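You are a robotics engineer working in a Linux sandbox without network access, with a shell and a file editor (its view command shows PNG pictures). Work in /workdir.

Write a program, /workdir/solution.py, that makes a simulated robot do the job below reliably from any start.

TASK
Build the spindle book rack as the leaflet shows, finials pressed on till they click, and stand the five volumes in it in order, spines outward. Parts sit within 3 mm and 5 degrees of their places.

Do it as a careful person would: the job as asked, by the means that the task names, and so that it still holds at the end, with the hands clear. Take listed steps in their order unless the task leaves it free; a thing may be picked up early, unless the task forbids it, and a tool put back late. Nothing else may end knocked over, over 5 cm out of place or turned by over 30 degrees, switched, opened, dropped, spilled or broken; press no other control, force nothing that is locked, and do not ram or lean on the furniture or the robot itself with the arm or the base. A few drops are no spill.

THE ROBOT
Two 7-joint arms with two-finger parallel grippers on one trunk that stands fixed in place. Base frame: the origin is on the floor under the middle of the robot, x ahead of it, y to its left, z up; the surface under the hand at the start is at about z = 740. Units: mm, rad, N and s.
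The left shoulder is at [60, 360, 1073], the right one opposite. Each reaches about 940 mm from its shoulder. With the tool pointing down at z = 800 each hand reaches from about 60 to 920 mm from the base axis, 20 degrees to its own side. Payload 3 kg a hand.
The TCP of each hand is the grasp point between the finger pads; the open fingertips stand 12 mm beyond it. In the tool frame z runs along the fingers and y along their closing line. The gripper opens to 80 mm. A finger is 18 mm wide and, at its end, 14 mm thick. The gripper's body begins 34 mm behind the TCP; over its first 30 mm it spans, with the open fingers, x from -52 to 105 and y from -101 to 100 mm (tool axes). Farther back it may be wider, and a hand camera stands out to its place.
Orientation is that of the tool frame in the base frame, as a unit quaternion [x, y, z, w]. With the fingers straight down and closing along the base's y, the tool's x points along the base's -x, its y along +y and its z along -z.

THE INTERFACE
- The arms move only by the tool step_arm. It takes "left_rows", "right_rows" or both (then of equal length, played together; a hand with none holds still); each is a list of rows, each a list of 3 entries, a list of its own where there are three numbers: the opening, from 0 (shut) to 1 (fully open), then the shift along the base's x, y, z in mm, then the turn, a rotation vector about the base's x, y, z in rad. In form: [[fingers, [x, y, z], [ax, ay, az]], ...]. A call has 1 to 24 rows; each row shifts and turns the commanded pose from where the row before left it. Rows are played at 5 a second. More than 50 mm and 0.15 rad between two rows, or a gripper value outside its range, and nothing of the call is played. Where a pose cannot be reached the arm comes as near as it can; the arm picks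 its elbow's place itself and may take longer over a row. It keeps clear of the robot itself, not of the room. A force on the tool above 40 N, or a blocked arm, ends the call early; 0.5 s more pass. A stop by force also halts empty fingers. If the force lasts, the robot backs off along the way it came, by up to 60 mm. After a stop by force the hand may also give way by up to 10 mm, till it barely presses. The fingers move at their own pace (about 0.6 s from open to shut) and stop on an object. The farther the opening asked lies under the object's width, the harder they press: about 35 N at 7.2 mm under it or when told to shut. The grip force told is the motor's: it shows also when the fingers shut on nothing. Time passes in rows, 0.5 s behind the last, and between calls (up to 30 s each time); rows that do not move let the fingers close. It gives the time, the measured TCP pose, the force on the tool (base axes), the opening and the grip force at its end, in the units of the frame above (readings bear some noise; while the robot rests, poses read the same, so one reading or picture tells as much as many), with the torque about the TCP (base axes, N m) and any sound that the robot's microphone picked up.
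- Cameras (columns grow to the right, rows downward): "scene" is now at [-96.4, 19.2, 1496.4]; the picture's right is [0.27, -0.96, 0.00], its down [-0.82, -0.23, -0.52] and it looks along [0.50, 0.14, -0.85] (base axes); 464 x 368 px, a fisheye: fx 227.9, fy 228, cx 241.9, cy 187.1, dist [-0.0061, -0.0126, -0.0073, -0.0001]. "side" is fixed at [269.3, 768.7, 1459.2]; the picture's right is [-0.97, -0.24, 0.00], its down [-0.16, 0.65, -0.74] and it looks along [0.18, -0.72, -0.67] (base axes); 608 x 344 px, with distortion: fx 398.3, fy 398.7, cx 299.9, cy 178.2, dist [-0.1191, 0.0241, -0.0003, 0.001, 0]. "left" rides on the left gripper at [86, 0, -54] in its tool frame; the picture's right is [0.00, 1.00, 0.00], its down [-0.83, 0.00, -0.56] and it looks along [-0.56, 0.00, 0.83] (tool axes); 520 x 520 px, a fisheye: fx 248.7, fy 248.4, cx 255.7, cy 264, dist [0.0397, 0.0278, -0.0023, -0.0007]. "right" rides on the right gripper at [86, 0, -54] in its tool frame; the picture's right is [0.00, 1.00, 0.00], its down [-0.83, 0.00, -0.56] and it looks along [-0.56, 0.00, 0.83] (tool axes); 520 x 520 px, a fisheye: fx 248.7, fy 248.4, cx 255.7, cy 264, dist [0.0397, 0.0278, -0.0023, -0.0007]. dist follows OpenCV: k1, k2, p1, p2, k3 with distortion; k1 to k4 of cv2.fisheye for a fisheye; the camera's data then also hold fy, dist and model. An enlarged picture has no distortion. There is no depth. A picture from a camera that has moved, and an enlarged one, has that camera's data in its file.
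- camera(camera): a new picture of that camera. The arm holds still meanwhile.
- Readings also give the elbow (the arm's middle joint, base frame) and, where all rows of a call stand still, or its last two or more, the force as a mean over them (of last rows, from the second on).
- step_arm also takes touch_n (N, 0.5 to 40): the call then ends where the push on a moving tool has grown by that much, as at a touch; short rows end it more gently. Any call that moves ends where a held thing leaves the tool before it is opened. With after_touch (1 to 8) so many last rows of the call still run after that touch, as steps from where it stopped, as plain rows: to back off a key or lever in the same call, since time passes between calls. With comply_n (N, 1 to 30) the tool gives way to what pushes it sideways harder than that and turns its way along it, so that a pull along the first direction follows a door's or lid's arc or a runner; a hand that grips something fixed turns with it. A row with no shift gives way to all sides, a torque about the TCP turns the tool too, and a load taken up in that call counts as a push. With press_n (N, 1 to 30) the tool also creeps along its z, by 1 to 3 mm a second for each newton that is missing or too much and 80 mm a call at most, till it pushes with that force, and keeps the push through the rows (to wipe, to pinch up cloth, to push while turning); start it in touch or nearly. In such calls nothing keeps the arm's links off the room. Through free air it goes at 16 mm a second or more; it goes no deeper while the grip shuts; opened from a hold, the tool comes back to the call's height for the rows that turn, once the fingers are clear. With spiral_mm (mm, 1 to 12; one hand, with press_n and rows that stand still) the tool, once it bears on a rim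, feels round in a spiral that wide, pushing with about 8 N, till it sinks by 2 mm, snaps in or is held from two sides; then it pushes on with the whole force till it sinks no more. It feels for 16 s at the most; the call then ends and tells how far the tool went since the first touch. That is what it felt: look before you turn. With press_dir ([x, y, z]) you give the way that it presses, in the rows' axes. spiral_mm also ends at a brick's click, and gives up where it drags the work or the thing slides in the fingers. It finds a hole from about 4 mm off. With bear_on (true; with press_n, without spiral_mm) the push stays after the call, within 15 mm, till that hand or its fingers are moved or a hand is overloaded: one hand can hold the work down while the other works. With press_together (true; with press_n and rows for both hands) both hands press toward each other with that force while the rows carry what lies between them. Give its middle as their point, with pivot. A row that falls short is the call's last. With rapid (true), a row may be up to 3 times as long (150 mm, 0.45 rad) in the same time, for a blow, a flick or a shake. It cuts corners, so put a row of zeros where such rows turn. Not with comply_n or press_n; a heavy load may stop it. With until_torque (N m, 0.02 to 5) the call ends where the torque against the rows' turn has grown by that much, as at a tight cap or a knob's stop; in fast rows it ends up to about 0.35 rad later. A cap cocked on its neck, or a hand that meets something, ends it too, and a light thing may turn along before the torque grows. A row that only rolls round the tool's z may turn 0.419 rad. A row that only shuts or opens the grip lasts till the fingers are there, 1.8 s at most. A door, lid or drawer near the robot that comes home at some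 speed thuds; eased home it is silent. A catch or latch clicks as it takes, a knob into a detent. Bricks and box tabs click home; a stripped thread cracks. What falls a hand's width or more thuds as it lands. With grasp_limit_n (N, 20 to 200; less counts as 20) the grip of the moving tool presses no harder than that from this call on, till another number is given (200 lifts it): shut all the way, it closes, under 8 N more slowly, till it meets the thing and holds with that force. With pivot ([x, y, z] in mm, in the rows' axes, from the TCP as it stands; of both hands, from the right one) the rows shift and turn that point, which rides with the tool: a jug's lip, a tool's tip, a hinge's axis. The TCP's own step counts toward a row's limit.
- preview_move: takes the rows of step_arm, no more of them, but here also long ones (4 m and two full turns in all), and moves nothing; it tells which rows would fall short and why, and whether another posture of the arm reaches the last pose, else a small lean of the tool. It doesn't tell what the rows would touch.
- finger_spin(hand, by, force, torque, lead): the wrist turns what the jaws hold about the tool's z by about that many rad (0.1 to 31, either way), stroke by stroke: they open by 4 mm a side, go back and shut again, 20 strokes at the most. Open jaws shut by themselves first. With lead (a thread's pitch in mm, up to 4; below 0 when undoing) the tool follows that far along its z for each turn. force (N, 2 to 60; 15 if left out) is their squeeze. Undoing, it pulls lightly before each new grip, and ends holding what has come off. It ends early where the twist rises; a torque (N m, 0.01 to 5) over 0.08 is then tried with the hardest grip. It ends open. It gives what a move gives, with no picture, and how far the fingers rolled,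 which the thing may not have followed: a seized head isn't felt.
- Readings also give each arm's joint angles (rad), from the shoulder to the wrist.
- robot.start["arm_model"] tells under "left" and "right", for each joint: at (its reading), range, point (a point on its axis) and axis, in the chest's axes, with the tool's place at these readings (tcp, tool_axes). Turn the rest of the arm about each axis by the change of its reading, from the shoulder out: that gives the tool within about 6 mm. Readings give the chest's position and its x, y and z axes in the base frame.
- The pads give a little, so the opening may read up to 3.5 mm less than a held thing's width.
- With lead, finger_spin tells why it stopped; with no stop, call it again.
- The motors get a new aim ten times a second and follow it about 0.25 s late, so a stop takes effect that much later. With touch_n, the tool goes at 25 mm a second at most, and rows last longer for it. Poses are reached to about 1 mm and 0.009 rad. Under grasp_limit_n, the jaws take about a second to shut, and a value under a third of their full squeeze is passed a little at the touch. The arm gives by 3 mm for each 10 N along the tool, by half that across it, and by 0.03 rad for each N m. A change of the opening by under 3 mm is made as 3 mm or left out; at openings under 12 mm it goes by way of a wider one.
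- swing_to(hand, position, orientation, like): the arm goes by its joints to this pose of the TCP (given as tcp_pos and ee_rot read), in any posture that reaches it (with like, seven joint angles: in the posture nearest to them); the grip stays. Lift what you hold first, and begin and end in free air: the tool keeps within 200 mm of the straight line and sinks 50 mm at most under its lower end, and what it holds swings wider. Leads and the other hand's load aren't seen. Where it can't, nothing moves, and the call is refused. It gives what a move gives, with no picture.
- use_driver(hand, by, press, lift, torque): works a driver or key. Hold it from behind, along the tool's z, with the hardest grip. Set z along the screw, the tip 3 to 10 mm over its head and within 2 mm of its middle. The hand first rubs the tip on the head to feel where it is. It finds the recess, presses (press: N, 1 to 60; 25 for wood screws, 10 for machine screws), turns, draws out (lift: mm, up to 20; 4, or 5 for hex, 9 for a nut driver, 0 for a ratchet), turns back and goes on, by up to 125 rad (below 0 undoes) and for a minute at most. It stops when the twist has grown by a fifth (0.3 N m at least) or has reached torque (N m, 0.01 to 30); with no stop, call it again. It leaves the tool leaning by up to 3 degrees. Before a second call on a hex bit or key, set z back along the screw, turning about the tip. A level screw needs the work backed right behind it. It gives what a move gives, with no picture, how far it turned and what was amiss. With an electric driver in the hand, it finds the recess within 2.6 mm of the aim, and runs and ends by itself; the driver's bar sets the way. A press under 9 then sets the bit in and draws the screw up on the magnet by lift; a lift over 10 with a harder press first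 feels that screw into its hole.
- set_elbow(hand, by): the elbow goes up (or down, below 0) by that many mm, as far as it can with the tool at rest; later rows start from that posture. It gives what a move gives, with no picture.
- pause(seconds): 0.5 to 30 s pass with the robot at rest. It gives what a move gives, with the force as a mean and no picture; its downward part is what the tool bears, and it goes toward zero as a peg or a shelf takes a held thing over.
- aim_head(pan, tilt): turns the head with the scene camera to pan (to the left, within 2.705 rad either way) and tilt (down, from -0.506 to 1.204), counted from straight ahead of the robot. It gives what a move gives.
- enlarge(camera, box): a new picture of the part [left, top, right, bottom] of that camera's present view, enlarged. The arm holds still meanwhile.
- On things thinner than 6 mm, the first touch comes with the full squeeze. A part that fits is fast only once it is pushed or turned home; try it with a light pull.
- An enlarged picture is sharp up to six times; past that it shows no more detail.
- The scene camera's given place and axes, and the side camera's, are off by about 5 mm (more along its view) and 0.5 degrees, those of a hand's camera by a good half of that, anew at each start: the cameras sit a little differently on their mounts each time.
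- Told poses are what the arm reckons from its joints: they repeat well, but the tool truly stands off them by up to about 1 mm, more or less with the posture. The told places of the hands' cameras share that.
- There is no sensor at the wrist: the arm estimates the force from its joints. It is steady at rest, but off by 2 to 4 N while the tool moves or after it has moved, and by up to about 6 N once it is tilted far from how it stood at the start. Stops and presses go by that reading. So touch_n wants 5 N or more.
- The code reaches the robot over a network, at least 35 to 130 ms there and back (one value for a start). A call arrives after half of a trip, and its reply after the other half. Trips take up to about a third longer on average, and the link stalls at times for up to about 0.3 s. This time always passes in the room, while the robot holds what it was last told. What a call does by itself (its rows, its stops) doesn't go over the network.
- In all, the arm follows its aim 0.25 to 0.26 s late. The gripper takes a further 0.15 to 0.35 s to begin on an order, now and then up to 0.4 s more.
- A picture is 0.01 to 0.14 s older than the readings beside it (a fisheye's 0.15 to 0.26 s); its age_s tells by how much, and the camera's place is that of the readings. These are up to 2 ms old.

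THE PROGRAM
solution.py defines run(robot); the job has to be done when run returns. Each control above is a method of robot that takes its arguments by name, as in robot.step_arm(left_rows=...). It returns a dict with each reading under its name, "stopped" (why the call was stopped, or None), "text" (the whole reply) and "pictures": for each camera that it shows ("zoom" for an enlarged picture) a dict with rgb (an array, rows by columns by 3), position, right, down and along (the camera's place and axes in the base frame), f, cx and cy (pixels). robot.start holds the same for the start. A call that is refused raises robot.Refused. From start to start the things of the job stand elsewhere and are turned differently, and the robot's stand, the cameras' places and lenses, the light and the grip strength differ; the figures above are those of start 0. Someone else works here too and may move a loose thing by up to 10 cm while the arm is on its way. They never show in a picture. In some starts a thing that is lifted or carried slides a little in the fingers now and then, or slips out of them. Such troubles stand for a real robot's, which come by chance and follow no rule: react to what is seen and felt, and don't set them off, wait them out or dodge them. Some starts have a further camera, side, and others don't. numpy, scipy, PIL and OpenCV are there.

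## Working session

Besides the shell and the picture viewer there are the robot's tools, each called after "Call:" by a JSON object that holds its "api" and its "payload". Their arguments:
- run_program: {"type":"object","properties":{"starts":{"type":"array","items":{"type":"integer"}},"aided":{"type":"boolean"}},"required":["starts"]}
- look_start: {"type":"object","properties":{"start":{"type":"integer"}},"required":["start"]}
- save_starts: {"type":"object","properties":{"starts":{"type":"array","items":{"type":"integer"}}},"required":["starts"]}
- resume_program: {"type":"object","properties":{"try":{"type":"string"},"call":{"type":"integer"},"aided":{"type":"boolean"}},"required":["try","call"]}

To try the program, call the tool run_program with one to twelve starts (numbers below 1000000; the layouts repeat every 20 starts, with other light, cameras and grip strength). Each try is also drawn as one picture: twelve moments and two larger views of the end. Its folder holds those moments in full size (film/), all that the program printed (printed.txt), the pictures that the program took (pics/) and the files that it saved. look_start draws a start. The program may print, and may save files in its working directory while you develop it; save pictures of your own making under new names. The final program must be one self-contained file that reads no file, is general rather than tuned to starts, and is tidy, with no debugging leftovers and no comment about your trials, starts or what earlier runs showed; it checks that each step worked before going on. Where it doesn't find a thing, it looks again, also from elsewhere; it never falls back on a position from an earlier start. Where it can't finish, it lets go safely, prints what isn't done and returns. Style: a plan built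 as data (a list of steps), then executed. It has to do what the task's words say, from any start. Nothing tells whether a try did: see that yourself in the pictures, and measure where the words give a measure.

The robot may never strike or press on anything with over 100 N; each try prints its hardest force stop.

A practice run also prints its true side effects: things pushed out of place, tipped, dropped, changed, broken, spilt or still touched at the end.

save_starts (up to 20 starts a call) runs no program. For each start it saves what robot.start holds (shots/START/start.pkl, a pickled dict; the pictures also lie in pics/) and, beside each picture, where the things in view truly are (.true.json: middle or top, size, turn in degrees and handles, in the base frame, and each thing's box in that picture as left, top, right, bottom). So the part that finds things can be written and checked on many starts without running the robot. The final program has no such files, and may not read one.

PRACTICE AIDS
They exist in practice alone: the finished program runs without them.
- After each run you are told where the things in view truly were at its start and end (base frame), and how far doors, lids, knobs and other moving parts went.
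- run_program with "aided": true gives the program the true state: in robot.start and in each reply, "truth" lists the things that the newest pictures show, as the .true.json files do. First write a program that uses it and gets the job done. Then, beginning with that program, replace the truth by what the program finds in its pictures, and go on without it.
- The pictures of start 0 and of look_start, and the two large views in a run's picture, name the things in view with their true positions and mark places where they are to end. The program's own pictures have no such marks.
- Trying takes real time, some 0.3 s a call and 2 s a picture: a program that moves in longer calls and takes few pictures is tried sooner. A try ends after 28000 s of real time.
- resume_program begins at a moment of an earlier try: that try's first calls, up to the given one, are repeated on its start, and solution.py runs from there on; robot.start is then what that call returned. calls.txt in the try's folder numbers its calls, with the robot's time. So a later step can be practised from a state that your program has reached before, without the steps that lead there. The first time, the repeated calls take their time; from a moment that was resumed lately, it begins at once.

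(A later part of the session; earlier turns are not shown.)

Call:
{"api": "run_program", "payload": {"starts": [396,397,398,399,400,401,402,403,404,405,406,407], "aided": true}}

```text
start 396: the program ran to its end; ended at 1543 s after 1004 calls; force stops 0; side effects: none; picture: runs/078_start396/film.png
truly, at the start (base frame, mm): rack base middle [716.0, -31.0, 757.0], turned -89.0 degrees; spindle middle [798.0, -228.0, 796.0], turned -1.0 degrees; spindle middle [798.0, -278.0, 796.0], turned -1.0 degrees; spindle middle [797.0, -328.0, 796.0], turned -1.0 degrees; spindle middle [796.0, -378.0, 796.0], turned -1.0 degrees; long rail middle [586.0, -26.0, 747.0], turned -101.0 degrees; short rail middle [531.0, 197.0, 747.0], turned 167.0 degrees; short rail middle [533.0, -225.0, 747.0], turned -114.0 degrees; divider middle [691.0, -200.0, 784.0], turned -93.0 degrees; divider middle [689.0, -248.0, 784.0], turned -93.0 degrees; divider middle [686.0, -296.0, 784.0], turned -93.0 degrees; divider middle [684.0, -344.0, 784.0], turned -93.0 degrees; red volume middle [763.0, 281.0, 817.0], turned -90.0 degrees; blue volume middle [627.0, 182.0, 817.0], turned -90.0 degrees; yellow volume middle [763.0, 215.0, 817.0], turned -90.0 degrees; green volume middle [763.0, 149.0, 817.0], turned -90.0 degrees
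truly, at the end (base frame, mm): rack base middle [697.0, -32.0, 757.0], turned -89.0 degrees; spindle middle [751.0, 70.0, 808.0], turned 32.0 degrees; spindle middle [755.0, -133.0, 808.0], turned 16.0 degrees; spindle middle [639.0, 69.0, 808.0], turned 47.0 degrees; spindle middle [643.0, -135.0, 808.0], turned 15.0 degrees; long rail middle [753.0, -31.0, 839.0], turned -89.0 degrees; short rail middle [699.0, -134.0, 839.0], turned -89.0 degrees; short rail middle [695.0, 69.0, 839.0], turned -89.0 degrees; divider middle [687.0, 27.0, 796.0], turned -89.0 degrees; divider middle [688.0, -12.0, 796.0], turned -89.0 degrees; divider middle [689.0, -52.0, 796.0], turned -89.0 degrees; divider middle [690.0, -91.0, 796.0], turned -89.0 degrees; red volume middle [688.0, 46.0, 845.0], turned -89.0 degrees; blue volume middle [689.0, 7.0, 845.0], turned -89.0 degrees; yellow volume middle [689.0, -33.0, 845.0], turned -89.0 degrees; green volume middle [690.0, -72.0, 845.0], turned -89.0 degrees
off: 0 clicks 4 313 MB

start 397: the program ran to its end; ended at 1477 s after 974 calls; force stops 0; side effects: none; picture: runs/078_start397/film.png
truly, at the start (base frame, mm): rack base middle [679.0, 63.0, 757.0], turned -90.0 degrees; spindle middle [711.0, -122.0, 796.0], turned -3.0 degrees; spindle middle [708.0, -172.0, 796.0], turned -3.0 degrees; spindle middle [706.0, -222.0, 796.0], turned -3.0 degrees; spindle middle [703.0, -272.0, 796.0], turned -3.0 degrees; long rail middle [539.0, 77.0, 747.0], turned -84.0 degrees; short rail middle [433.0, 140.0, 747.0], turned 8.0 degrees; short rail middle [460.0, -79.0, 747.0], turned 153.0 degrees; divider middle [573.0, -114.0, 784.0], turned -79.0 degrees; divider middle [582.0, -161.0, 784.0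], turned -79.0 degrees; divider middle [591.0, -209.0, 784.0], turned -79.0 degrees; divider middle [600.0, -256.0, 784.0], turned -79.0 degrees; red volume middle [713.0, 381.0, 817.0], turned -90.0 degrees; blue volume middle [577.0, 282.0, 817.0], turned -90.0 degrees; yellow volume middle [713.0, 315.0, 817.0], turned -90.0 degrees; green volume middle [713.0, 249.0, 817.0], turned -90.0 degrees
truly, at the end (base frame, mm): rack base middle [640.0, 65.0, 757.0], turned -89.0 degrees; spindle middle [695.0, 167.0, 808.0], turned 78.0 degrees; spindle middle [697.0, -37.0, 808.0], turned 13.0 degrees; spindle middle [583.0, 166.0, 808.0], turned 31.0 degrees; spindle middle [586.0, -38.0, 808.0], turned 16.0 degrees; long rail middle [696.0, 65.0, 839.0], turned -89.0 degrees; short rail middle [641.0, -38.0, 839.0], turned -89.0 degrees; short rail middle [639.0, 167.0, 839.0], turned -90.0 degrees; divider middle [632.0, 124.0, 796.0], turned -90.0 degrees; divider middle [632.0, 84.0, 796.0], turned -89.0 degrees; divider middle [632.0, 45.0, 796.0], turned -90.0 degrees; divider middle [633.0, 5.0, 796.0], turned -90.0 degrees; red volume middle [630.0, 144.0, 845.0], turned -90.0 degrees; blue volume middle [631.0, 105.0, 845.0], turned -89.0 degrees; yellow volume middle [632.0, 64.0, 845.0], turned -89.0 degrees; green volume middle [632.0, 25.0, 845.0], turned -89.0 degrees
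off: 0 clicks 4 322 MB

start 398: the program ran to its end; ended at 1451 s after 978 calls; force stops 0; side effects: none; picture: runs/078_start398/film.png
truly, at the start (base frame, mm): rack base middle [658.0, 18.0, 757.0], turned -93.0 degrees; spindle middle [745.0, -160.0, 796.0], turned 0.0 degrees; spindle middle [745.0, -210.0, 796.0], turned 0.0 degrees; spindle middle [745.0, -260.0, 796.0], turned 0.0 degrees; spindle middle [745.0, -310.0, 796.0], turned 0.0 degrees; long rail middle [531.0, -61.0, 747.0], turned -95.0 degrees; short rail middle [435.0, 174.0, 747.0], turned -164.0 degrees; short rail middle [475.0, -75.0, 747.0], turned -11.0 degrees; divider middle [649.0, -168.0, 784.0], turned -93.0 degrees; divider middle [647.0, -215.0, 784.0], turned -93.0 degrees; divider middle [644.0, -263.0, 784.0], turned -93.0 degrees; divider middle [642.0, -311.0, 784.0], turned -93.0 degrees; red volume middle [713.0, 331.0, 817.0], turned -90.0 degrees; blue volume middle [577.0, 232.0, 817.0], turned -90.0 degrees; yellow volume middle [713.0, 265.0, 817.0], turned -90.0 degrees; green volume middle [713.0, 199.0, 817.0], turned -90.0 degrees
truly, at the end (base frame, mm): rack base middle [646.0, 20.0, 757.0], turned -93.0 degrees; spindle middle [708.0, 118.0, 808.0], turned 42.0 degrees; spindle middle [697.0, -85.0, 808.0], turned 12.0 degrees; spindle middle [596.0, 124.0, 808.0], turned 43.0 degrees; spindle middle [585.0, -80.0, 808.0], turned 27.0 degrees; long rail middle [703.0, 17.0, 839.0], turned -93.0 degrees; short rail middle [641.0, -83.0, 839.0], turned -93.0 degrees; short rail middle [652.0, 121.0, 839.0], turned -93.0 degrees; divider middle [641.0, 79.0, 796.0], turned -93.0 degrees; divider middle [640.0, 39.0, 796.0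], turned -93.0 degrees; divider middle [637.0, 0.0, 796.0], turned -93.0 degrees; divider middle [635.0, -39.0, 796.0], turned -93.0 degrees; red volume middle [642.0, 97.0, 845.0], turned -93.0 degrees; blue volume middle [641.0, 59.0, 845.0], turned -93.0 degrees; yellow volume middle [638.0, 19.0, 845.0], turned -93.0 degrees; green volume middle [637.0, -18.0, 845.0], turned -93.0 degrees
off: 0 clicks 4 325 MB

start 399: the program ran to its end; ended at 1721 s after 1069 calls; force stops 0; side effects: none; picture: runs/078_start399/film.png
truly, at the start (base frame, mm): rack base middle [507.0, 35.0, 757.0], turned -91.0 degrees; spindle middle [595.0, -160.0, 796.0], turned 0.0 degrees; spindle middle [595.0, -210.0, 796.0], turned 0.0 degrees; spindle middle [595.0, -260.0, 796.0], turned 0.0 degrees; spindle middle [595.0, -310.0, 796.0], turned 0.0 degrees; long rail middle [391.0, 30.0, 747.0], turned -87.0 degrees; short rail middle [342.0, 86.0, 747.0], turned -6.0 degrees; short rail middle [302.0, -255.0, 747.0], turned -149.0 degrees; divider middle [454.0, -146.0, 784.0], turned -74.0 degrees; divider middle [467.0, -193.0, 784.0], turned -74.0 degrees; divider middle [480.0, -239.0, 784.0], turned -74.0 degrees; divider middle [493.0, -285.0, 784.0], turned -74.0 degrees; red volume middle [563.0, 331.0, 817.0], turned -90.0 degrees; blue volume middle [427.0, 232.0, 817.0], turned -90.0 degrees; yellow volume middle [563.0, 265.0, 817.0], turned -90.0 degrees; green volume middle [563.0, 199.0, 817.0], turned -90.0 degrees
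truly, at the end (base frame, mm): rack base middle [495.0, 35.0, 757.0], turned -91.0 degrees; spindle middle [552.0, 136.0, 808.0], turned 74.0 degrees; spindle middle [550.0, -68.0, 808.0], turned 14.0 degrees; spindle middle [440.0, 138.0, 808.0], turned 45.0 degrees; spindle middle [438.0, -66.0, 808.0], turned 44.0 degrees; long rail middle [551.0, 34.0, 839.0], turned -90.0 degrees; short rail middle [494.0, -67.0, 839.0], turned -91.0 degrees; short rail middle [496.0, 137.0, 839.0], turned -91.0 degrees; divider middle [488.0, 94.0, 796.0], turned 89.0 degrees; divider middle [488.0, 55.0, 796.0], turned -91.0 degrees; divider middle [487.0, 16.0, 796.0], turned -91.0 degrees; divider middle [486.0, -24.0, 796.0], turned -91.0 degrees; red volume middle [488.0, 114.0, 845.0], turned -91.0 degrees; blue volume middle [489.0, 73.0, 845.0], turned -91.0 degrees; yellow volume middle [488.0, 36.0, 845.0], turned -91.0 degrees; green volume middle [488.0, -5.0, 845.0], turned -90.0 degrees
off: 0 clicks 4 356 MB

start 400: the program ran to its end; ended at 2755 s after 1738 calls; force stops 0; side effects: none; picture: runs/078_start400/film.png
truly, at the start (base frame, mm): rack base middle [518.0, 125.0, 757.0], turned -90.0 degrees; spindle middle [580.0, -64.0, 796.0], turned 1.0 degrees; spindle middle [581.0, -114.0, 796.0], turned 1.0 degrees; spindle middle [581.0, -164.0, 796.0], turned 1.0 degrees; spindle middle [582.0, -214.0, 796.0], turned 1.0 degrees; long rail middle [361.0, 132.0, 747.0], turned -78.0 degrees; short rail middle [299.0, 255.0, 747.0], turned 1.0 degrees; short rail middle [337.0, -110.0, 747.0], turned 163.0 degrees; divider middle [478.0, -110.0, 784.0], turned -90.0 degrees; divider middle [478.0, -158.0, 784.0], turned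 -90.0 degrees; divider middle [478.0, -206.0, 784.0], turned -90.0 degrees; divider middle [478.0, -254.0, 784.0], turned -90.0 degrees; red volume middle [553.0, 432.0, 817.0], turned -95.0 degrees; blue volume middle [409.0, 346.0, 817.0], turned -95.0 degrees; yellow volume middle [547.0, 366.0, 817.0], turned -95.0 degrees; green volume middle [541.0, 300.0, 817.0], turned -95.0 degrees
truly, at the end (base frame, mm): rack base middle [499.0, 125.0, 757.0], turned -90.0 degrees; spindle middle [555.0, 227.0, 808.0], turned -45.0 degrees; spindle middle [556.0, 24.0, 808.0], turned 0.0 degrees; spindle middle [443.0, 227.0, 808.0], turned 46.0 degrees; spindle middle [444.0, 23.0, 808.0], turned 31.0 degrees; long rail middle [555.0, 126.0, 839.0], turned -90.0 degrees; short rail middle [500.0, 23.0, 839.0], turned -90.0 degrees; short rail middle [499.0, 227.0, 839.0], turned -90.0 degrees; divider middle [491.0, 66.0, 796.0], turned -90.0 degrees; divider middle [494.0, 184.0, 804.0], turned -90.0 degrees; divider middle [491.0, 145.0, 796.0], turned -90.0 degrees; divider middle [491.0, 106.0, 796.0], turned -90.0 degrees; red volume middle [491.0, 204.0, 845.0], turned -90.0 degrees; blue volume middle [491.0, 165.0, 845.0], turned -90.0 degrees; yellow volume middle [491.0, 125.0, 845.0], turned -90.0 degrees; green volume middle [492.0, 88.0, 845.0], turned -90.0 degrees
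off: divider 1:[-0.2, 3.0, 8.0]t11 divider 4:[0.2, -0.0, 0.0]t180 2 clicks 4 326 MB

start 401: the program ran to its end; ended at 1667 s after 1038 calls; force stops 0; side effects: none; picture: runs/078_start401/film.png
truly, at the start (base frame, mm): rack base middle [510.0, 18.0, 757.0], turned 86.0 degrees; spindle middle [595.0, -164.0, 796.0], turned -4.0 degrees; spindle middle [592.0, -214.0, 796.0], turned -4.0 degrees; spindle middle [588.0, -264.0, 796.0], turned -4.0 degrees; spindle middle [585.0, -314.0, 796.0], turned -4.0 degrees; long rail middle [352.0, 43.0, 747.0], turned -87.0 degrees; short rail middle [288.0, -11.0, 747.0], turned -14.0 degrees; short rail middle [322.0, -290.0, 747.0], turned 176.0 degrees; divider middle [485.0, -163.0, 784.0], turned -90.0 degrees; divider middle [485.0, -211.0, 784.0], turned -90.0 degrees; divider middle [485.0, -259.0, 784.0], turned -90.0 degrees; divider middle [485.0, -307.0, 784.0], turned -90.0 degrees; red volume middle [553.0, 338.0, 817.0], turned -98.0 degrees; blue volume middle [405.0, 259.0, 817.0], turned -98.0 degrees; yellow volume middle [544.0, 273.0, 817.0], turned -98.0 degrees; green volume middle [535.0, 207.0, 817.0], turned -98.0 degrees
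truly, at the end (base frame, mm): rack base middle [510.0, 18.0, 757.0], turned 86.0 degrees; spindle middle [448.0, -80.0, 808.0], turned 11.0 degrees; spindle middle [461.0, 124.0, 808.0], turned 42.0 degrees; spindle middle [560.0, -87.0, 808.0], turned 11.0 degrees; spindle middle [573.0, 117.0, 808.0], turned -48.0 degrees; long rail middle [455.0, 22.0, 839.0], turned -94.0 degrees; short rail middle [504.0, -83.0, 839.0], turned 86.0 degrees; short rail middle [517.0, 120.0, 839.0], turned 86.0 degrees; divider middle [514.0, -41.0, 796.0], turned -93.0 degrees; divider middle [517.0, -2.0, 796.0], turned -94.0 degrees; divider middle [519.0, 37.0, 796.0], turned -94.0 degrees; divider middle [523.0, 77.0, 796.0], turned -94.0 degrees; red volume middle [513.0, -60.0, 845.0], turned 86.0 degrees; blue volume middle [516.0, -23.0, 845.0], turned 87.0 degrees; yellow volume middle [518.0, 18.0, 845.0], turned 86.0 degrees; green volume middle [522.0, 56.0, 845.0], turned 86.0 degrees
off: 0 clicks 4 322 MB

start 402: the program ran to its end; ended at 1782 s after 1136 calls; force stops 0; side effects: none; picture: runs/078_start402/film.png
truly, at the start (base frame, mm): rack base middle [727.0, 135.0, 757.0], turned -90.0 degrees; spindle middle [795.0, -60.0, 796.0], turned 0.0 degrees; spindle middle [795.0, -110.0, 796.0], turned 0.0 degrees; spindle middle [795.0, -160.0, 796.0], turned 0.0 degrees; spindle middle [795.0, -210.0, 796.0], turned 0.0 degrees; long rail middle [506.0, -25.0, 747.0], turned 89.0 degrees; short rail middle [494.0, 235.0, 747.0], turned 8.0 degrees; short rail middle [457.0, -10.0, 747.0], turned -179.0 degrees; divider middle [675.0, -48.0, 784.0], turned -87.0 degrees; divider middle [678.0, -96.0, 784.0], turned -87.0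 degrees; divider middle [680.0, -144.0, 784.0], turned -87.0 degrees; divider middle [682.0, -192.0, 784.0], turned -87.0 degrees; red volume middle [746.0, 451.0, 817.0], turned -86.0 degrees; blue volume middle [617.0, 344.0, 817.0], turned -86.0 degrees; yellow volume middle [750.0, 385.0, 817.0], turned -86.0 degrees; green volume middle [754.0, 319.0, 817.0], turned -86.0 degrees
truly, at the end (base frame, mm): rack base middle [697.0, 135.0, 757.0], turned -90.0 degrees; spindle middle [752.0, 237.0, 808.0], turned 77.0 degrees; spindle middle [754.0, 34.0, 808.0], turned 16.0 degrees; spindle middle [640.0, 237.0, 808.0], turned 46.0 degrees; spindle middle [642.0, 33.0, 808.0], turned 16.0 degrees; long rail middle [753.0, 136.0, 839.0], turned 90.0 degrees; short rail middle [698.0, 34.0, 839.0], turned -90.0 degrees; short rail middle [697.0, 237.0, 839.0], turned -90.0 degrees; divider middle [688.0, 194.0, 796.0], turned -90.0 degrees; divider middle [688.0, 155.0, 796.0], turned -90.0 degrees; divider middle [689.0, 115.0, 796.0], turned -89.0 degrees; divider middle [689.0, 76.0, 796.0], turned -90.0 degrees; red volume middle [688.0, 215.0, 845.0], turned -90.0 degrees; blue volume middle [689.0, 174.0, 845.0], turned -90.0 degrees; yellow volume middle [689.0, 135.0, 845.0], turned -89.0 degrees; green volume middle [690.0, 96.0, 845.0], turned -90.0 degrees
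off: 0 clicks 4 321 MB

start 403: the program ran to its end; ended at 1832 s after 1163 calls; force stops 0; side effects: none; picture: runs/078_start403/film.png
truly, at the start (base frame, mm): rack base middle [562.0, 72.0, 757.0], turned -93.0 degrees; spindle middle [635.0, -91.0, 796.0], turned 0.0 degrees; spindle middle [635.0, -141.0, 796.0], turned 0.0 degrees; spindle middle [636.0, -191.0, 796.0], turned 0.0 degrees; spindle middle [636.0, -241.0, 796.0], turned 0.0 degrees; long rail middle [385.0, 73.0, 747.0], turned 89.0 degrees; short rail middle [357.0, -124.0, 747.0], turned 149.0 degrees; short rail middle [391.0, -313.0, 747.0], turned -140.0 degrees; divider middle [522.0, -107.0, 784.0], turned -89.0 degrees; divider middle [522.0, -155.0, 784.0], turned -89.0 degrees; divider middle [523.0, -203.0, 784.0], turned -89.0 degrees; divider middle [523.0, -251.0, 784.0], turned -89.0 degrees; red volume middle [606.0, 397.0, 817.0], turned -95.0 degrees; blue volume middle [461.0, 312.0, 817.0], turned -95.0 degrees; yellow volume middle [600.0, 332.0, 817.0], turned -95.0 degrees; green volume middle [594.0, 266.0, 817.0], turned -95.0 degrees
truly, at the end (base frame, mm): rack base middle [551.0, 73.0, 757.0], turned -92.0 degrees; spindle middle [612.0, 173.0, 808.0], turned -33.0 degrees; spindle middle [603.0, -31.0, 808.0], turned 12.0 degrees; spindle middle [500.0, 178.0, 808.0], turned 43.0 degrees; spindle middle [491.0, -26.0, 808.0], turned 28.0 degrees; long rail middle [607.0, 71.0, 839.0], turned 88.0 degrees; short rail middle [556.0, 175.0, 839.0], turned -93.0 degrees; short rail middle [548.0, -28.0, 839.0], turned -92.0 degrees; divider middle [546.0, 132.0, 796.0], turned -92.0 degrees; divider middle [544.0, 94.0,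 796.0], turned -92.0 degrees; divider middle [542.0, 54.0, 796.0], turned -92.0 degrees; divider middle [541.0, 14.0, 796.0], turned -92.0 degrees; red volume middle [546.0, 151.0, 845.0], turned -92.0 degrees; blue volume middle [546.0, 113.0, 845.0], turned -92.0 degrees; yellow volume middle [543.0, 74.0, 845.0], turned -92.0 degrees; green volume middle [542.0, 34.0, 845.0], turned -92.0 degrees
off: 0 clicks 4 324 MB

start 404: the program ran to its end; ended at 1937 s after 1206 calls; force stops 1, the hardest at 40 N; side effects: none; picture: runs/078_start404/film.png
truly, at the start (base frame, mm): rack base middle [531.0, 10.0, 757.0], turned -86.0 degrees; spindle middle [597.0, -169.0, 796.0], turned -6.0 degrees; spindle middle [592.0, -219.0, 796.0], turned -6.0 degrees; spindle middle [587.0, -268.0, 796.0], turned -6.0 degrees; spindle middle [582.0, -318.0, 796.0], turned -6.0 degrees; long rail middle [408.0, 46.0, 747.0], turned -85.0 degrees; short rail middle [321.0, 140.0, 747.0], turned 169.0 degrees; short rail middle [302.0, -346.0, 747.0], turned -7.0 degrees; divider middle [459.0, -204.0, 784.0], turned -90.0 degrees; divider middle [459.0, -252.0, 784.0], turned -90.0 degrees; divider middle [459.0, -300.0, 784.0], turned -90.0 degrees; divider middle [459.0, -348.0, 784.0], turned -90.0 degrees; red volume middle [557.0, 336.0, 817.0], turned -89.0 degrees; blue volume middle [424.0, 234.0, 817.0], turned -89.0 degrees; yellow volume middle [559.0, 270.0, 817.0], turned -89.0 degrees; green volume middle [561.0, 204.0, 817.0], turned -89.0 degrees
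truly, at the end (base frame, mm): rack base middle [494.0, 8.0, 757.0], turned -86.0 degrees; spindle middle [543.0, 114.0, 808.0], turned 49.0 degrees; spindle middle [558.0, -90.0, 808.0], turned 19.0 degrees; spindle middle [431.0, 106.0, 808.0], turned 35.0 degrees; spindle middle [446.0, -98.0, 808.0], turned 19.0 degrees; long rail middle [551.0, 12.0, 839.0], turned -86.0 degrees; short rail middle [488.0, 110.0, 839.0], turned -86.0 degrees; short rail middle [502.0, -94.0, 839.0], turned -86.0 degrees; divider middle [482.0, 66.0, 796.0], turned -86.0 degrees; divider middle [484.0, 27.0, 796.0], turned -86.0 degrees; divider middle [488.0, -12.0, 796.0], turned -86.0 degrees; divider middle [490.0, -52.0, 796.0], turned -86.0 degrees; red volume middle [481.0, 87.0, 845.0], turned -86.0 degrees; blue volume middle [484.0, 46.0, 845.0], turned -86.0 degrees; yellow volume middle [486.0, 7.0, 845.0], turned -86.0 degrees; green volume middle [489.0, -32.0, 845.0], turned -86.0 degrees
off: 0 clicks 4 321 MB

start 405: the program ran to its end; ended at 1427 s after 933 calls; force stops 0; side effects: none; picture: runs/078_start405/film.png
truly, at the start (base frame, mm): rack base middle [717.0, 52.0, 757.0], turned -90.0 degrees; spindle middle [795.0, -110.0, 796.0], turned 0.0 degrees; spindle middle [795.0, -160.0, 796.0], turned 0.0 degrees; spindle middle [795.0, -210.0, 796.0], turned 0.0 degrees; spindle middle [795.0, -260.0, 796.0], turned 0.0 degrees; long rail middle [591.0, 9.0, 747.0], turned -91.0 degrees; short rail middle [486.0, 97.0, 747.0], turned -4.0 degrees; short rail middle [526.0, -152.0, 747.0], turned 93.0 degrees; divider middle [684.0, -135.0, 784.0], turned -91.0 degrees; divider middle [684.0, -183.0, 784.0], turned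 -91.0 degrees; divider middle [683.0, -231.0, 784.0], turned -91.0 degrees; divider middle [682.0, -279.0, 784.0], turned -91.0 degrees; red volume middle [763.0, 381.0, 817.0], turned -90.0 degrees; blue volume middle [627.0, 282.0, 817.0], turned -90.0 degrees; yellow volume middle [763.0, 315.0, 817.0], turned -90.0 degrees; green volume middle [763.0, 249.0, 817.0], turned -90.0 degrees
truly, at the end (base frame, mm): rack base middle [697.0, 53.0, 757.0], turned -90.0 degrees; spindle middle [753.0, 154.0, 808.0], turned 46.0 degrees; spindle middle [753.0, -50.0, 808.0], turned 15.0 degrees; spindle middle [641.0, 154.0, 808.0], turned 31.0 degrees; spindle middle [640.0, -49.0, 808.0], turned 14.0 degrees; long rail middle [753.0, 52.0, 839.0], turned -90.0 degrees; short rail middle [697.0, -50.0, 839.0], turned -90.0 degrees; short rail middle [697.0, 155.0, 839.0], turned -90.0 degrees; divider middle [689.0, 112.0, 796.0], turned -90.0 degrees; divider middle [689.0, 73.0, 796.0], turned -90.0 degrees; divider middle [689.0, 33.0, 796.0], turned -90.0 degrees; divider middle [689.0, -7.0, 796.0], turned -90.0 degrees; red volume middle [690.0, 131.0, 845.0], turned -91.0 degrees; blue volume middle [689.0, 93.0, 845.0], turned -90.0 degrees; yellow volume middle [689.0, 52.0, 845.0], turned -90.0 degrees; green volume middle [688.0, 15.0, 845.0], turned -90.0 degrees
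off: 0 clicks 4 311 MB

start 406: the program ran to its end; ended at 1531 s after 1035 calls; force stops 0; side effects: none; picture: runs/078_start406/film.png
truly, at the start (base frame, mm): rack base middle [582.0, 58.0, 757.0], turned -92.0 degrees; spindle middle [645.0, -110.0, 796.0], turned 0.0 degrees; spindle middle [645.0, -160.0, 796.0], turned 0.0 degrees; spindle middle [645.0, -210.0, 796.0], turned 0.0 degrees; spindle middle [645.0, -260.0, 796.0], turned 0.0 degrees; long rail middle [454.0, 96.0, 747.0], turned -101.0 degrees; short rail middle [383.0, 153.0, 747.0], turned -175.0 degrees; short rail middle [374.0, -89.0, 747.0], turned 49.0 degrees; divider middle [549.0, -152.0, 784.0], turned -94.0 degrees; divider middle [545.0, -200.0, 784.0], turned -94.0 degrees; divider middle [542.0, -248.0, 784.0], turned -94.0 degrees; divider middle [539.0, -296.0, 784.0], turned -94.0 degrees; red volume middle [605.0, 395.0, 817.0], turned -90.0 degrees; blue volume middle [469.0, 296.0, 817.0], turned -90.0 degrees; yellow volume middle [605.0, 329.0, 817.0], turned -90.0 degrees; green volume middle [605.0, 263.0, 817.0], turned -90.0 degrees
truly, at the end (base frame, mm): rack base middle [545.0, 60.0, 757.0], turned -91.0 degrees; spindle middle [603.0, 161.0, 808.0], turned 59.0 degrees; spindle middle [600.0, -43.0, 808.0], turned 12.0 degrees; spindle middle [491.0, 163.0, 808.0], turned 30.0 degrees; spindle middle [487.0, -41.0, 808.0], turned 30.0 degrees; long rail middle [601.0, 59.0, 839.0], turned -91.0 degrees; short rail middle [543.0, -42.0, 839.0], turned -91.0 degrees; short rail middle [547.0, 162.0, 839.0], turned -91.0 degrees; divider middle [538.0, 119.0, 796.0], turned -91.0 degrees; divider middle [538.0, 80.0,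 796.0], turned -91.0 degrees; divider middle [536.0, 41.0, 796.0], turned -91.0 degrees; divider middle [536.0, 1.0, 796.0], turned -91.0 degrees; red volume middle [539.0, 140.0, 845.0], turned -91.0 degrees; blue volume middle [538.0, 99.0, 845.0], turned -91.0 degrees; yellow volume middle [537.0, 60.0, 845.0], turned -91.0 degrees; green volume middle [537.0, 19.0, 845.0], turned -91.0 degrees
off: 0 clicks 4 309 MB

start 407: the program ran to its end; ended at 1442 s after 960 calls; force stops 0; side effects: none; picture: runs/078_start407/film.png
truly, at the start (base frame, mm): rack base middle [516.0, 64.0, 757.0], turned -91.0 degrees; spindle middle [592.0, -97.0, 796.0], turned 0.0 degrees; spindle middle [593.0, -147.0, 796.0], turned 0.0 degrees; spindle middle [593.0, -197.0, 796.0], turned 0.0 degrees; spindle middle [593.0, -247.0, 796.0], turned 0.0 degrees; long rail middle [376.0, 34.0, 747.0], turned -89.0 degrees; short rail middle [330.0, 152.0, 747.0], turned 0.0 degrees; short rail middle [551.0, -326.0, 747.0], turned -81.0 degrees; divider middle [480.0, -101.0, 784.0], turned -90.0 degrees; divider middle [480.0, -149.0, 784.0], turned -90.0 degrees; divider middle [480.0, -197.0, 784.0], turned -90.0 degrees; divider middle [480.0, -245.0, 784.0], turned -90.0 degrees; red volume middle [549.0, 393.0, 817.0], turned -92.0 degrees; blue volume middle [410.0, 298.0, 817.0], turned -92.0 degrees; yellow volume middle [547.0, 327.0, 817.0], turned -92.0 degrees; green volume middle [545.0, 261.0, 817.0], turned -92.0 degrees
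truly, at the end (base frame, mm): rack base middle [496.0, 64.0, 757.0], turned -91.0 degrees; spindle middle [555.0, 165.0, 808.0], turned 43.0 degrees; spindle middle [551.0, -39.0, 808.0], turned 17.0 degrees; spindle middle [442.0, 167.0, 808.0], turned 44.0 degrees; spindle middle [439.0, -37.0, 808.0], turned 28.0 degrees; long rail middle [553.0, 63.0, 839.0], turned -91.0 degrees; short rail middle [499.0, 166.0, 839.0], turned -91.0 degrees; short rail middle [495.0, -38.0, 839.0], turned -91.0 degrees; divider middle [490.0, 123.0, 796.0], turned -91.0 degrees; divider middle [489.0, 84.0, 796.0], turned -91.0 degrees; divider middle [488.0, 45.0, 796.0], turned -91.0 degrees; divider middle [487.0, 5.0, 796.0], turned -91.0 degrees; red volume middle [490.0, 143.0, 845.0], turned -91.0 degrees; blue volume middle [489.0, 105.0, 845.0], turned -91.0 degrees; yellow volume middle [489.0, 64.0, 845.0], turned -91.0 degrees; green volume middle [488.0, 25.0, 845.0], turned -91.0 degrees
off: 0 clicks 4 323 MB
```

```bash
cd /workdir; grep -v "^ *\(load\|inspect\|re_rack\|resting\|_finial\|ure_pin\)" runs/078_start400/log.txt | grep -v "lift_elbow\|swing_back\|-> True\|watch_rack" | cut -c1-185 | sed -n 1,110p
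```

```text
#0 survey
 nd_rack @7 s0.91 d[-3.1, 0.9, -3.6] r[0.0, 0.0, 0.4]
 _camera @12 s0.92 d[-3.3, -0.3, -0.3] r[0.0, 0.0, 0.0]
CAL right s0.91 d[0.1, 1.5, -2.5] r[-0.3, -0.1, -0.1] [-0.1, 0.0, -0.2]s0.92 [0.0, -0.0, -0.3]s0.94 [0.0, -0.0, -0.3]s0.89 T[0.3, -0.1, 0.8] y0 t0
 _camera @73 s0.91 d[1.1, 0.3, 0.1] r[0.0, 0.0, 0.1]
CAL left s0.89 d[3.8, -2.6, -5.1] r[-0.1, 0.0, -0.0] [0.1, 0.0, 0.0]s0.91 [-0.1, -0.0, 0.5]s0.90 [0.1, 0.1, -0.0]s0.87 T[0.1, 0.5, 0.8] y0 t0
 ackdrop @42 s0.96 d[16.4, -5.3, 0.0] r[0.0, 0.0, 0.3]
#107 make_room
 #144 roomy_pose
  -> (497.9,124.6,740.0|-90.1)  (4s)
 #144 detour long rail(361.1,131.5,740.0|101.8) back rail
  -> (Way[right c1.6 [361.0, 132.0, 754.0] yaw102 lean[0.0, 0.0] rel0.0],Way[right c1.3 [560.0, -370.0, 754.0] yaw0 lean[0.0, 0.0] rel0.0])  
 #144 relocate long rail(361.1,131.5,740.0|101.8) Way[right c1.6 [361.0, 132.0, 754.0] yaw102 lean[0.0, 0.0] rel0.0] Way[right c1.3 [560.0, -370.0, 754.0] yaw0 lean[0.0, 0.0] rel0.0]
  #144 grasp long rail(361.1,131.5,740.0|101.8) Way[right c1.6 [361.0, 132.0, 754.0] yaw102 lean[0.0, 0.0] rel0.0]
   -> None gap17.3 
  #154 set_down Way[right c1.3 [560.0, -370.0, 754.0] yaw0 lean[0.0, 0.0] rel0.0]
 #166 draw_rack (497.9,124.6,740.0|-90.1)
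   #183 OFF left d[4.9, -1.6, 1.1] r[-0.0, 0.5, 0.0] q [0.19, 0.58, 0.15, 2.18, -0.91, 0.21, 1.19] plan [0.49, 0.56, -0.11, 2.23, -0.47, 0.11, 0.88] time_s: 281.9 left_tcp_pos: [580.6, 
   -> False  
 #186 roomy_pose
  -> (498.5,124.6,739.5|-89.7)  (4s)
#186 install divider 1
 #186 grasp divider(477.5,-110.1,746.0|89.8) Way[left c4.5 [477.0, -110.0, 811.0] yaw-0 lean[0.0, 0.0] rel0.0]
  -> None gap11.6 
 #196 bring left divider 1
   #199 step_arm {} STOP stopped in row 7 (left hand): the held thing left the tool; the commanded pose is now the measured one SOUND thud heard: thud
stopped in row 7 (left hand)
  !! the divider slipped out of the jaws
 !! the divider slipped out of the jaws
#199 recover 0
 #215 search divider(477.1,-109.4,895.1|-90.2) 110
  #236 find_fallen (.,.)
   -> M(494.4,-105.9,767.0|-89.2) s0.86t107 M(484.6,-34.2,745.3|-89.8) s0.58t72 M(487.4,-46.5,746.0|-87.6) s0.48t68  (5s)
  search @253 s0.80 d[0.1, -0.4, 0.3] r[0.2, -0.2, -0.1]
#253 install divider 1
 #253 grasp divider(477.3,-158.1,746.0|89.8) Way[left c4.6 [477.0, -158.0, 811.0] yaw-0 lean[0.0, 0.0] rel0.0]
  -> None gap11.6 
 #268 bring left divider 1
  -> Way[left c2.8 [489.0, 183.0, 823.0] yaw0 lean[0.0, -0.0] rel1]  
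 #274 aim left divider 1 Way[left c2.8 [489.0, 183.0, 823.0] yaw0 lean[0.0, -0.0] rel1]
 #282 insert left Way[left c2.8 [489.0, 183.0, 823.0] yaw0 lean[0.0, -0.0] rel1]
   #284 step_arm {'touch_n': 14} STOP stopped in row 5 (left hand): the force on the tool changed by as much as was asked; the commanded pose now lies on the row's line, as far along as
   #286 step_arm {'touch_n': 14} STOP stopped in row 7 (left hand): the force on the tool changed by as much as was asked; the commanded pose now lies on the row's line, as far along as
   #288 step_arm {'touch_n': 14} STOP stopped in row 7 (left hand): the force on the tool changed by as much as was asked; the commanded pose now lies on the row's line, as far along as
   #290 step_arm {'touch_n': 14} STOP stopped in row 7 (left hand): the force on the tool changed by as much as was asked; the commanded pose now lies on the row's line, as far along as
 #292 inspect left divider 1
  -> (-0.0,0.5,1.3|0.2)  
#294 install divider 2
 #294 grasp divider(477.1,-206.1,746.0|89.8) Way[left c4.7 [477.0, -206.0, 811.0] yaw-0 lean[0.0, 0.0] rel0.0]
  -> None gap11.6 
 #304 bring left divider 2
  -> Way[left c2.8 [490.0, 145.0, 827.0] yaw0 lean[0.0, -0.0] rel5]  
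 #309 aim left divider 2 Way[left c2.8 [490.0, 145.0, 827.0] yaw0 lean[0.0, -0.0] rel5]
 #317 insert left Way[left c2.8 [490.0, 145.0, 827.0] yaw0 lean[0.0, -0.0] rel5]
 #321 inspect left divider 2
  -> (-0.4,0.1,-0.4|-0.1)  
#323 install divider 3
 #323 grasp divider(477.0,-254.1,746.0|89.8) Way[left c4.8 [477.0, -254.0, 811.0] yaw-0 lean[0.0, 0.0] rel0.0]
  -> None gap11.6 
 #333 bring left divider 3
  -> Way[left c2.7 [490.0, 105.0, 828.0] yaw0 lean[0.0, -0.0] rel5]  
 #338 aim left divider 3 Way[left c2.7 [490.0, 105.0, 828.0] yaw0 lean[0.0, -0.0] rel5]
 #346 insert left Way[left c2.7 [490.0, 105.0, 828.0] yaw0 lean[0.0, -0.0] rel5]
   #348 step_arm {'touch_n': 14} STOP stopped in row 6 (left hand): the force on the tool changed by as much as was asked; the commanded pose now lies on the row's line, as far along as
   #351 OFF left d[-0.5, 0.2, 5.4] r[0.1, 0.6, 0.1] q [0.36, 0.3, 0.16, 2.39, -0.09, 0.46, 0.6] plan [0.54, 0.28, -0.0, 2.4, -0.0, 0.46, 0.54] time_s: 541.6 left_tcp_pos: [490.1, 105.7,
   #354 OFF left d[-1.0, 0.2, 4.1] r[0.1, 0.5, -0.0] q [0.36, 0.21, 0.17, 2.4, -0.07, 0.52, 0.59] plan [0.54, 0.2, -0.0, 2.41, -0.02, 0.52, 0.55] time_s: 546.7 left_tcp_pos: [490.1, 105
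 #354 inspect left divider 3
  -> (-0.4,3.3,9.2|0.2)  
 #356 press divider 3
  #362 inspect left divider 3
   -> (-0.4,4.9,9.2|-1.1)  
   #366 step_arm {'touch_n': 12} STOP stopped in row 8 (left hand): the force on the tool changed by as much as was asked; the commanded pose now lies on the row's line, as far along as
  #367 inspect left divider 3
   -> (-0.4,5.9,8.9|-0.8)  
  -> (11.29,(-0.4,5.9,8.9|-0.8))  
 !! the divider 3 does not sit right
#369 recover 0
#380 dig_out divider(496.7,106.0,766.4|-90.4)
#380 install divider 3
 #380 grasp divider(496.7,106.0,766.4|-90.4) Way[left c5.1 [489.0, 106.0, 831.0] yaw-0 lean[0.0, -7.0] rel0.0]
  -> None gap11.6 
 #399 bring left divider 3
  -> Way[left c2.8 [490.0, 105.0, 827.0] yaw0 lean[0.0, 0.0] rel5]  
 #403 aim left divider 3 Way[left c2.8 [490.0, 105.0, 827.0] yaw0 lean[0.0, 0.0] rel5]
 #411 insert left Way[left c2.8 [490.0, 105.0, 827.0] yaw0 lean[0.0, 0.0] rel5]
   #413 step_arm {'touch_n': 14} STOP stopped in row 6 (left hand): the force on the tool changed by as much as was asked; the commanded pose now lies on the row's line, as far along as
   #415 step_arm {'touch_n': 14} STOP stopped in row 7 (left hand): the force on the tool changed by as much as was asked; the commanded pose now lies on the row's line, as far along as
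   #417 step_arm {'touch_n': 14} STOP stopped in row 7 (left hand): the force on the tool changed by as much as was asked; the commanded pose now lies on the row's line, as far along as
   #419 step_arm {'touch_n': 14} STOP stopped in row 7 (left hand): the force on the tool changed by as much as was asked; the commanded pose now lies on the row's line, as far along as
   #421 step_arm {'touch_n': 14} STOP stopped in row 7 (left hand): the force on the tool changed by as much as was asked; the commanded pose now lies on the row's line, as far along as
   #424 OFF left d[-0.8, 0.5, 4.1] r[0.2, 0.7, -0.1] q [0.2, 0.31, 0.31, 2.39, -0.18, 0.47, 0.66] plan [0.54, 0.28, 0.0, 2.4, 0.0, 0.46, 0.53] time_s: 648.9 left_tcp_pos: [488.6, 105.9,
   #425 step_arm {'touch_n': 14} STOP stopped in row 7 (left hand): the force on the tool changed by as much as was asked; the commanded pose now lies on the row's line, as far along as
 #427 inspect left divider 3
  -> (-0.7,2.9,7.7|0.0)  
 #429 press divider 3
  #435 inspect left divider 3
   -> (-0.5,6.1,7.1|-0.5)  
   #439 step_arm {'touch_n': 12} STOP stopped in row 9 (left hand): the force on the tool changed by as much as was asked; the commanded pose now lies on the row's line, as far along as
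  #440 inspect left divider 3
   -> (-1.4,3.4,7.6|-0.8)  
  -> (11.51,(-1.4,3.4,7.6|-0.8))  
 !! the divider 3 does not sit right
#442 recover 1
#453 dig_out divider(494.0,106.9,765.3|-90.3)
#453 install divider 3
 #453 grasp divider(494.0,106.9,765.3|-90.3) Way[left c5.6 [486.0, 106.0, 830.0] yaw-0 lean[1.0, -7.0] rel0.0]
  -> None gap11.6 
 #469 bring left divider 3
  -> Way[left c2.7 [490.0, 105.0, 828.0] yaw0 lean[-0.0, 0.0] rel5]  
 #473 aim left divider 3 Way[left c2.7 [490.0, 105.0, 828.0] yaw0 lean[-0.0, 0.0] rel5]
```

```bash
cd /workdir && grep -n "!!\|STOP.*40\|OFF" runs/078_start404/log.txt | cut -c1-220 | head -20; for s in 396 397 398 399 401 402 403 405 406 407; do echo $s $(grep -h "^ *!!" runs/078_start$s/log.txt | sed 's/^ *!! //' | uniq | tr '\n' ';'); done
```

```text
32:   #180 OFF right d[4.6, 0.8, -1.2] r[-0.2, 0.2, 0.1] q [0.69, 0.69, -0.13, 1.98, -0.95, 0.15, 1.46] plan [0.68, 0.69, -0.12, 1.96, -0.96, 0.16, 1.46] time_s: 276.5 left_tcp_pos: [160.0, 720.5, 1019.9] left_ee_rot: [-
33:   #181 OFF right d[6.6, 1.0, 4.6] r[0.5, 0.5, -0.5] q [0.58, 0.46, 0.01, 2.07, -0.79, 0.31, 1.24] plan [0.64, 0.45, -0.05, 2.08, -0.72, 0.29, 1.2] time_s: 278.8 left_tcp_pos: [160.0, 720.5, 1019.8] left_ee_rot: [-0.6
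44:   #200 OFF left d[5.0, -1.2, 1.6] r[-0.1, 0.3, 0.0] q [0.3, 0.7, 0.28, 1.94, -0.49, 0.5, 1.02] plan [0.6, 0.67, -0.01, 1.96, -0.11, 0.44, 0.76] time_s: 328.4 left_tcp_pos: [576.4, 13.4, 773.9] left_ee_rot: [-0.037, 0
354:   !! the finial lies otherwise than it did
355:  !! the finial lies otherwise than it did
356: !! the finial lies otherwise than it did
406:   #727 OFF right d[7.4, 1.1, 9.0] r[-0.0, 0.8, -0.2] q [0.85, 0.48, -0.04, 2.08, 0.34, 0.09, -0.36] plan [0.76, 0.46, 0.03, 2.09, 0.17, 0.09, -0.24] time_s: 1178.0 left_tcp_pos: [160.7, 720.2, 1019.7] left_ee_rot: [
425:   !! the finial slipped out of the jaws
426:  !! the finial slipped out of the jaws
427: !! the finial slipped out of the jaws
464:   #831 OFF right d[7.1, 2.6, 8.8] r[-0.3, 0.6, 0.2] q [0.51, 0.26, -0.07, 2.29, 1.22, 0.53, -2.0] plan [0.42, 0.24, 0.02, 2.29, 1.19, 0.52, -1.97] time_s: 1336.0 left_tcp_pos: [159.9, 719.6, 1019.8] left_ee_rot: [-0
509:   #897 OFF right d[8.8, -2.3, 8.8] r[0.5, 0.8, -0.4] q [1.55, 0.41, -0.71, 2.38, -0.52, -0.13, 0.9] plan [0.82, 0.31, -0.03, 2.24, -1.44, 0.1, 1.62] time_s: 1460.6 left_tcp_pos: [160.1, 719.6, 1020.5] left_ee_rot: [
529:   !! the finial slipped out of the jaws
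530:  !! the finial slipped out of the jaws
531: !! the finial slipped out of the jaws
553:   #981 step_arm {} STOP stopped in row 1 (left hand): the force on the tool passed its limit at 40 N (the readings are from after the stop); the commanded pose is now the measured one SOUND None 
581:   #1019 OFF left d[8.3, 0.4, 8.8] r[-0.3, 1.1, 0.2] q [1.29, 0.37, -0.43, 2.41, -0.17, -0.18, 0.4] plan [1.25, 0.34, -0.28, 2.39, 0.45, -0.17, -0.16] time_s: 1662.8 left_tcp_pos: [440.2, -93.6, 894.0] left_ee_rot: [
396 the finial lies otherwise than it did;
397 the finial lies otherwise than it did;
398 the finial lies otherwise than it did;
399
401 the finial lies otherwise than it did;the finial slipped out of the jaws;
402 the divider 1 does not sit right;the finial lies otherwise than it did;
403 the finial lies otherwise than it did;the right arm does not reach that far;there is no room for the hand at the front right finial;the right arm does not reach that far;there is no room for the hand at the front right finial;the yellow volume slipped out of the jaws;the green volume slipped out of the jaws;
405 there is no room for the hand at the back left finial;the finial lies otherwise than it did;
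406 the left camera could not be calibrated;
407 the right hand finds no free way;
```

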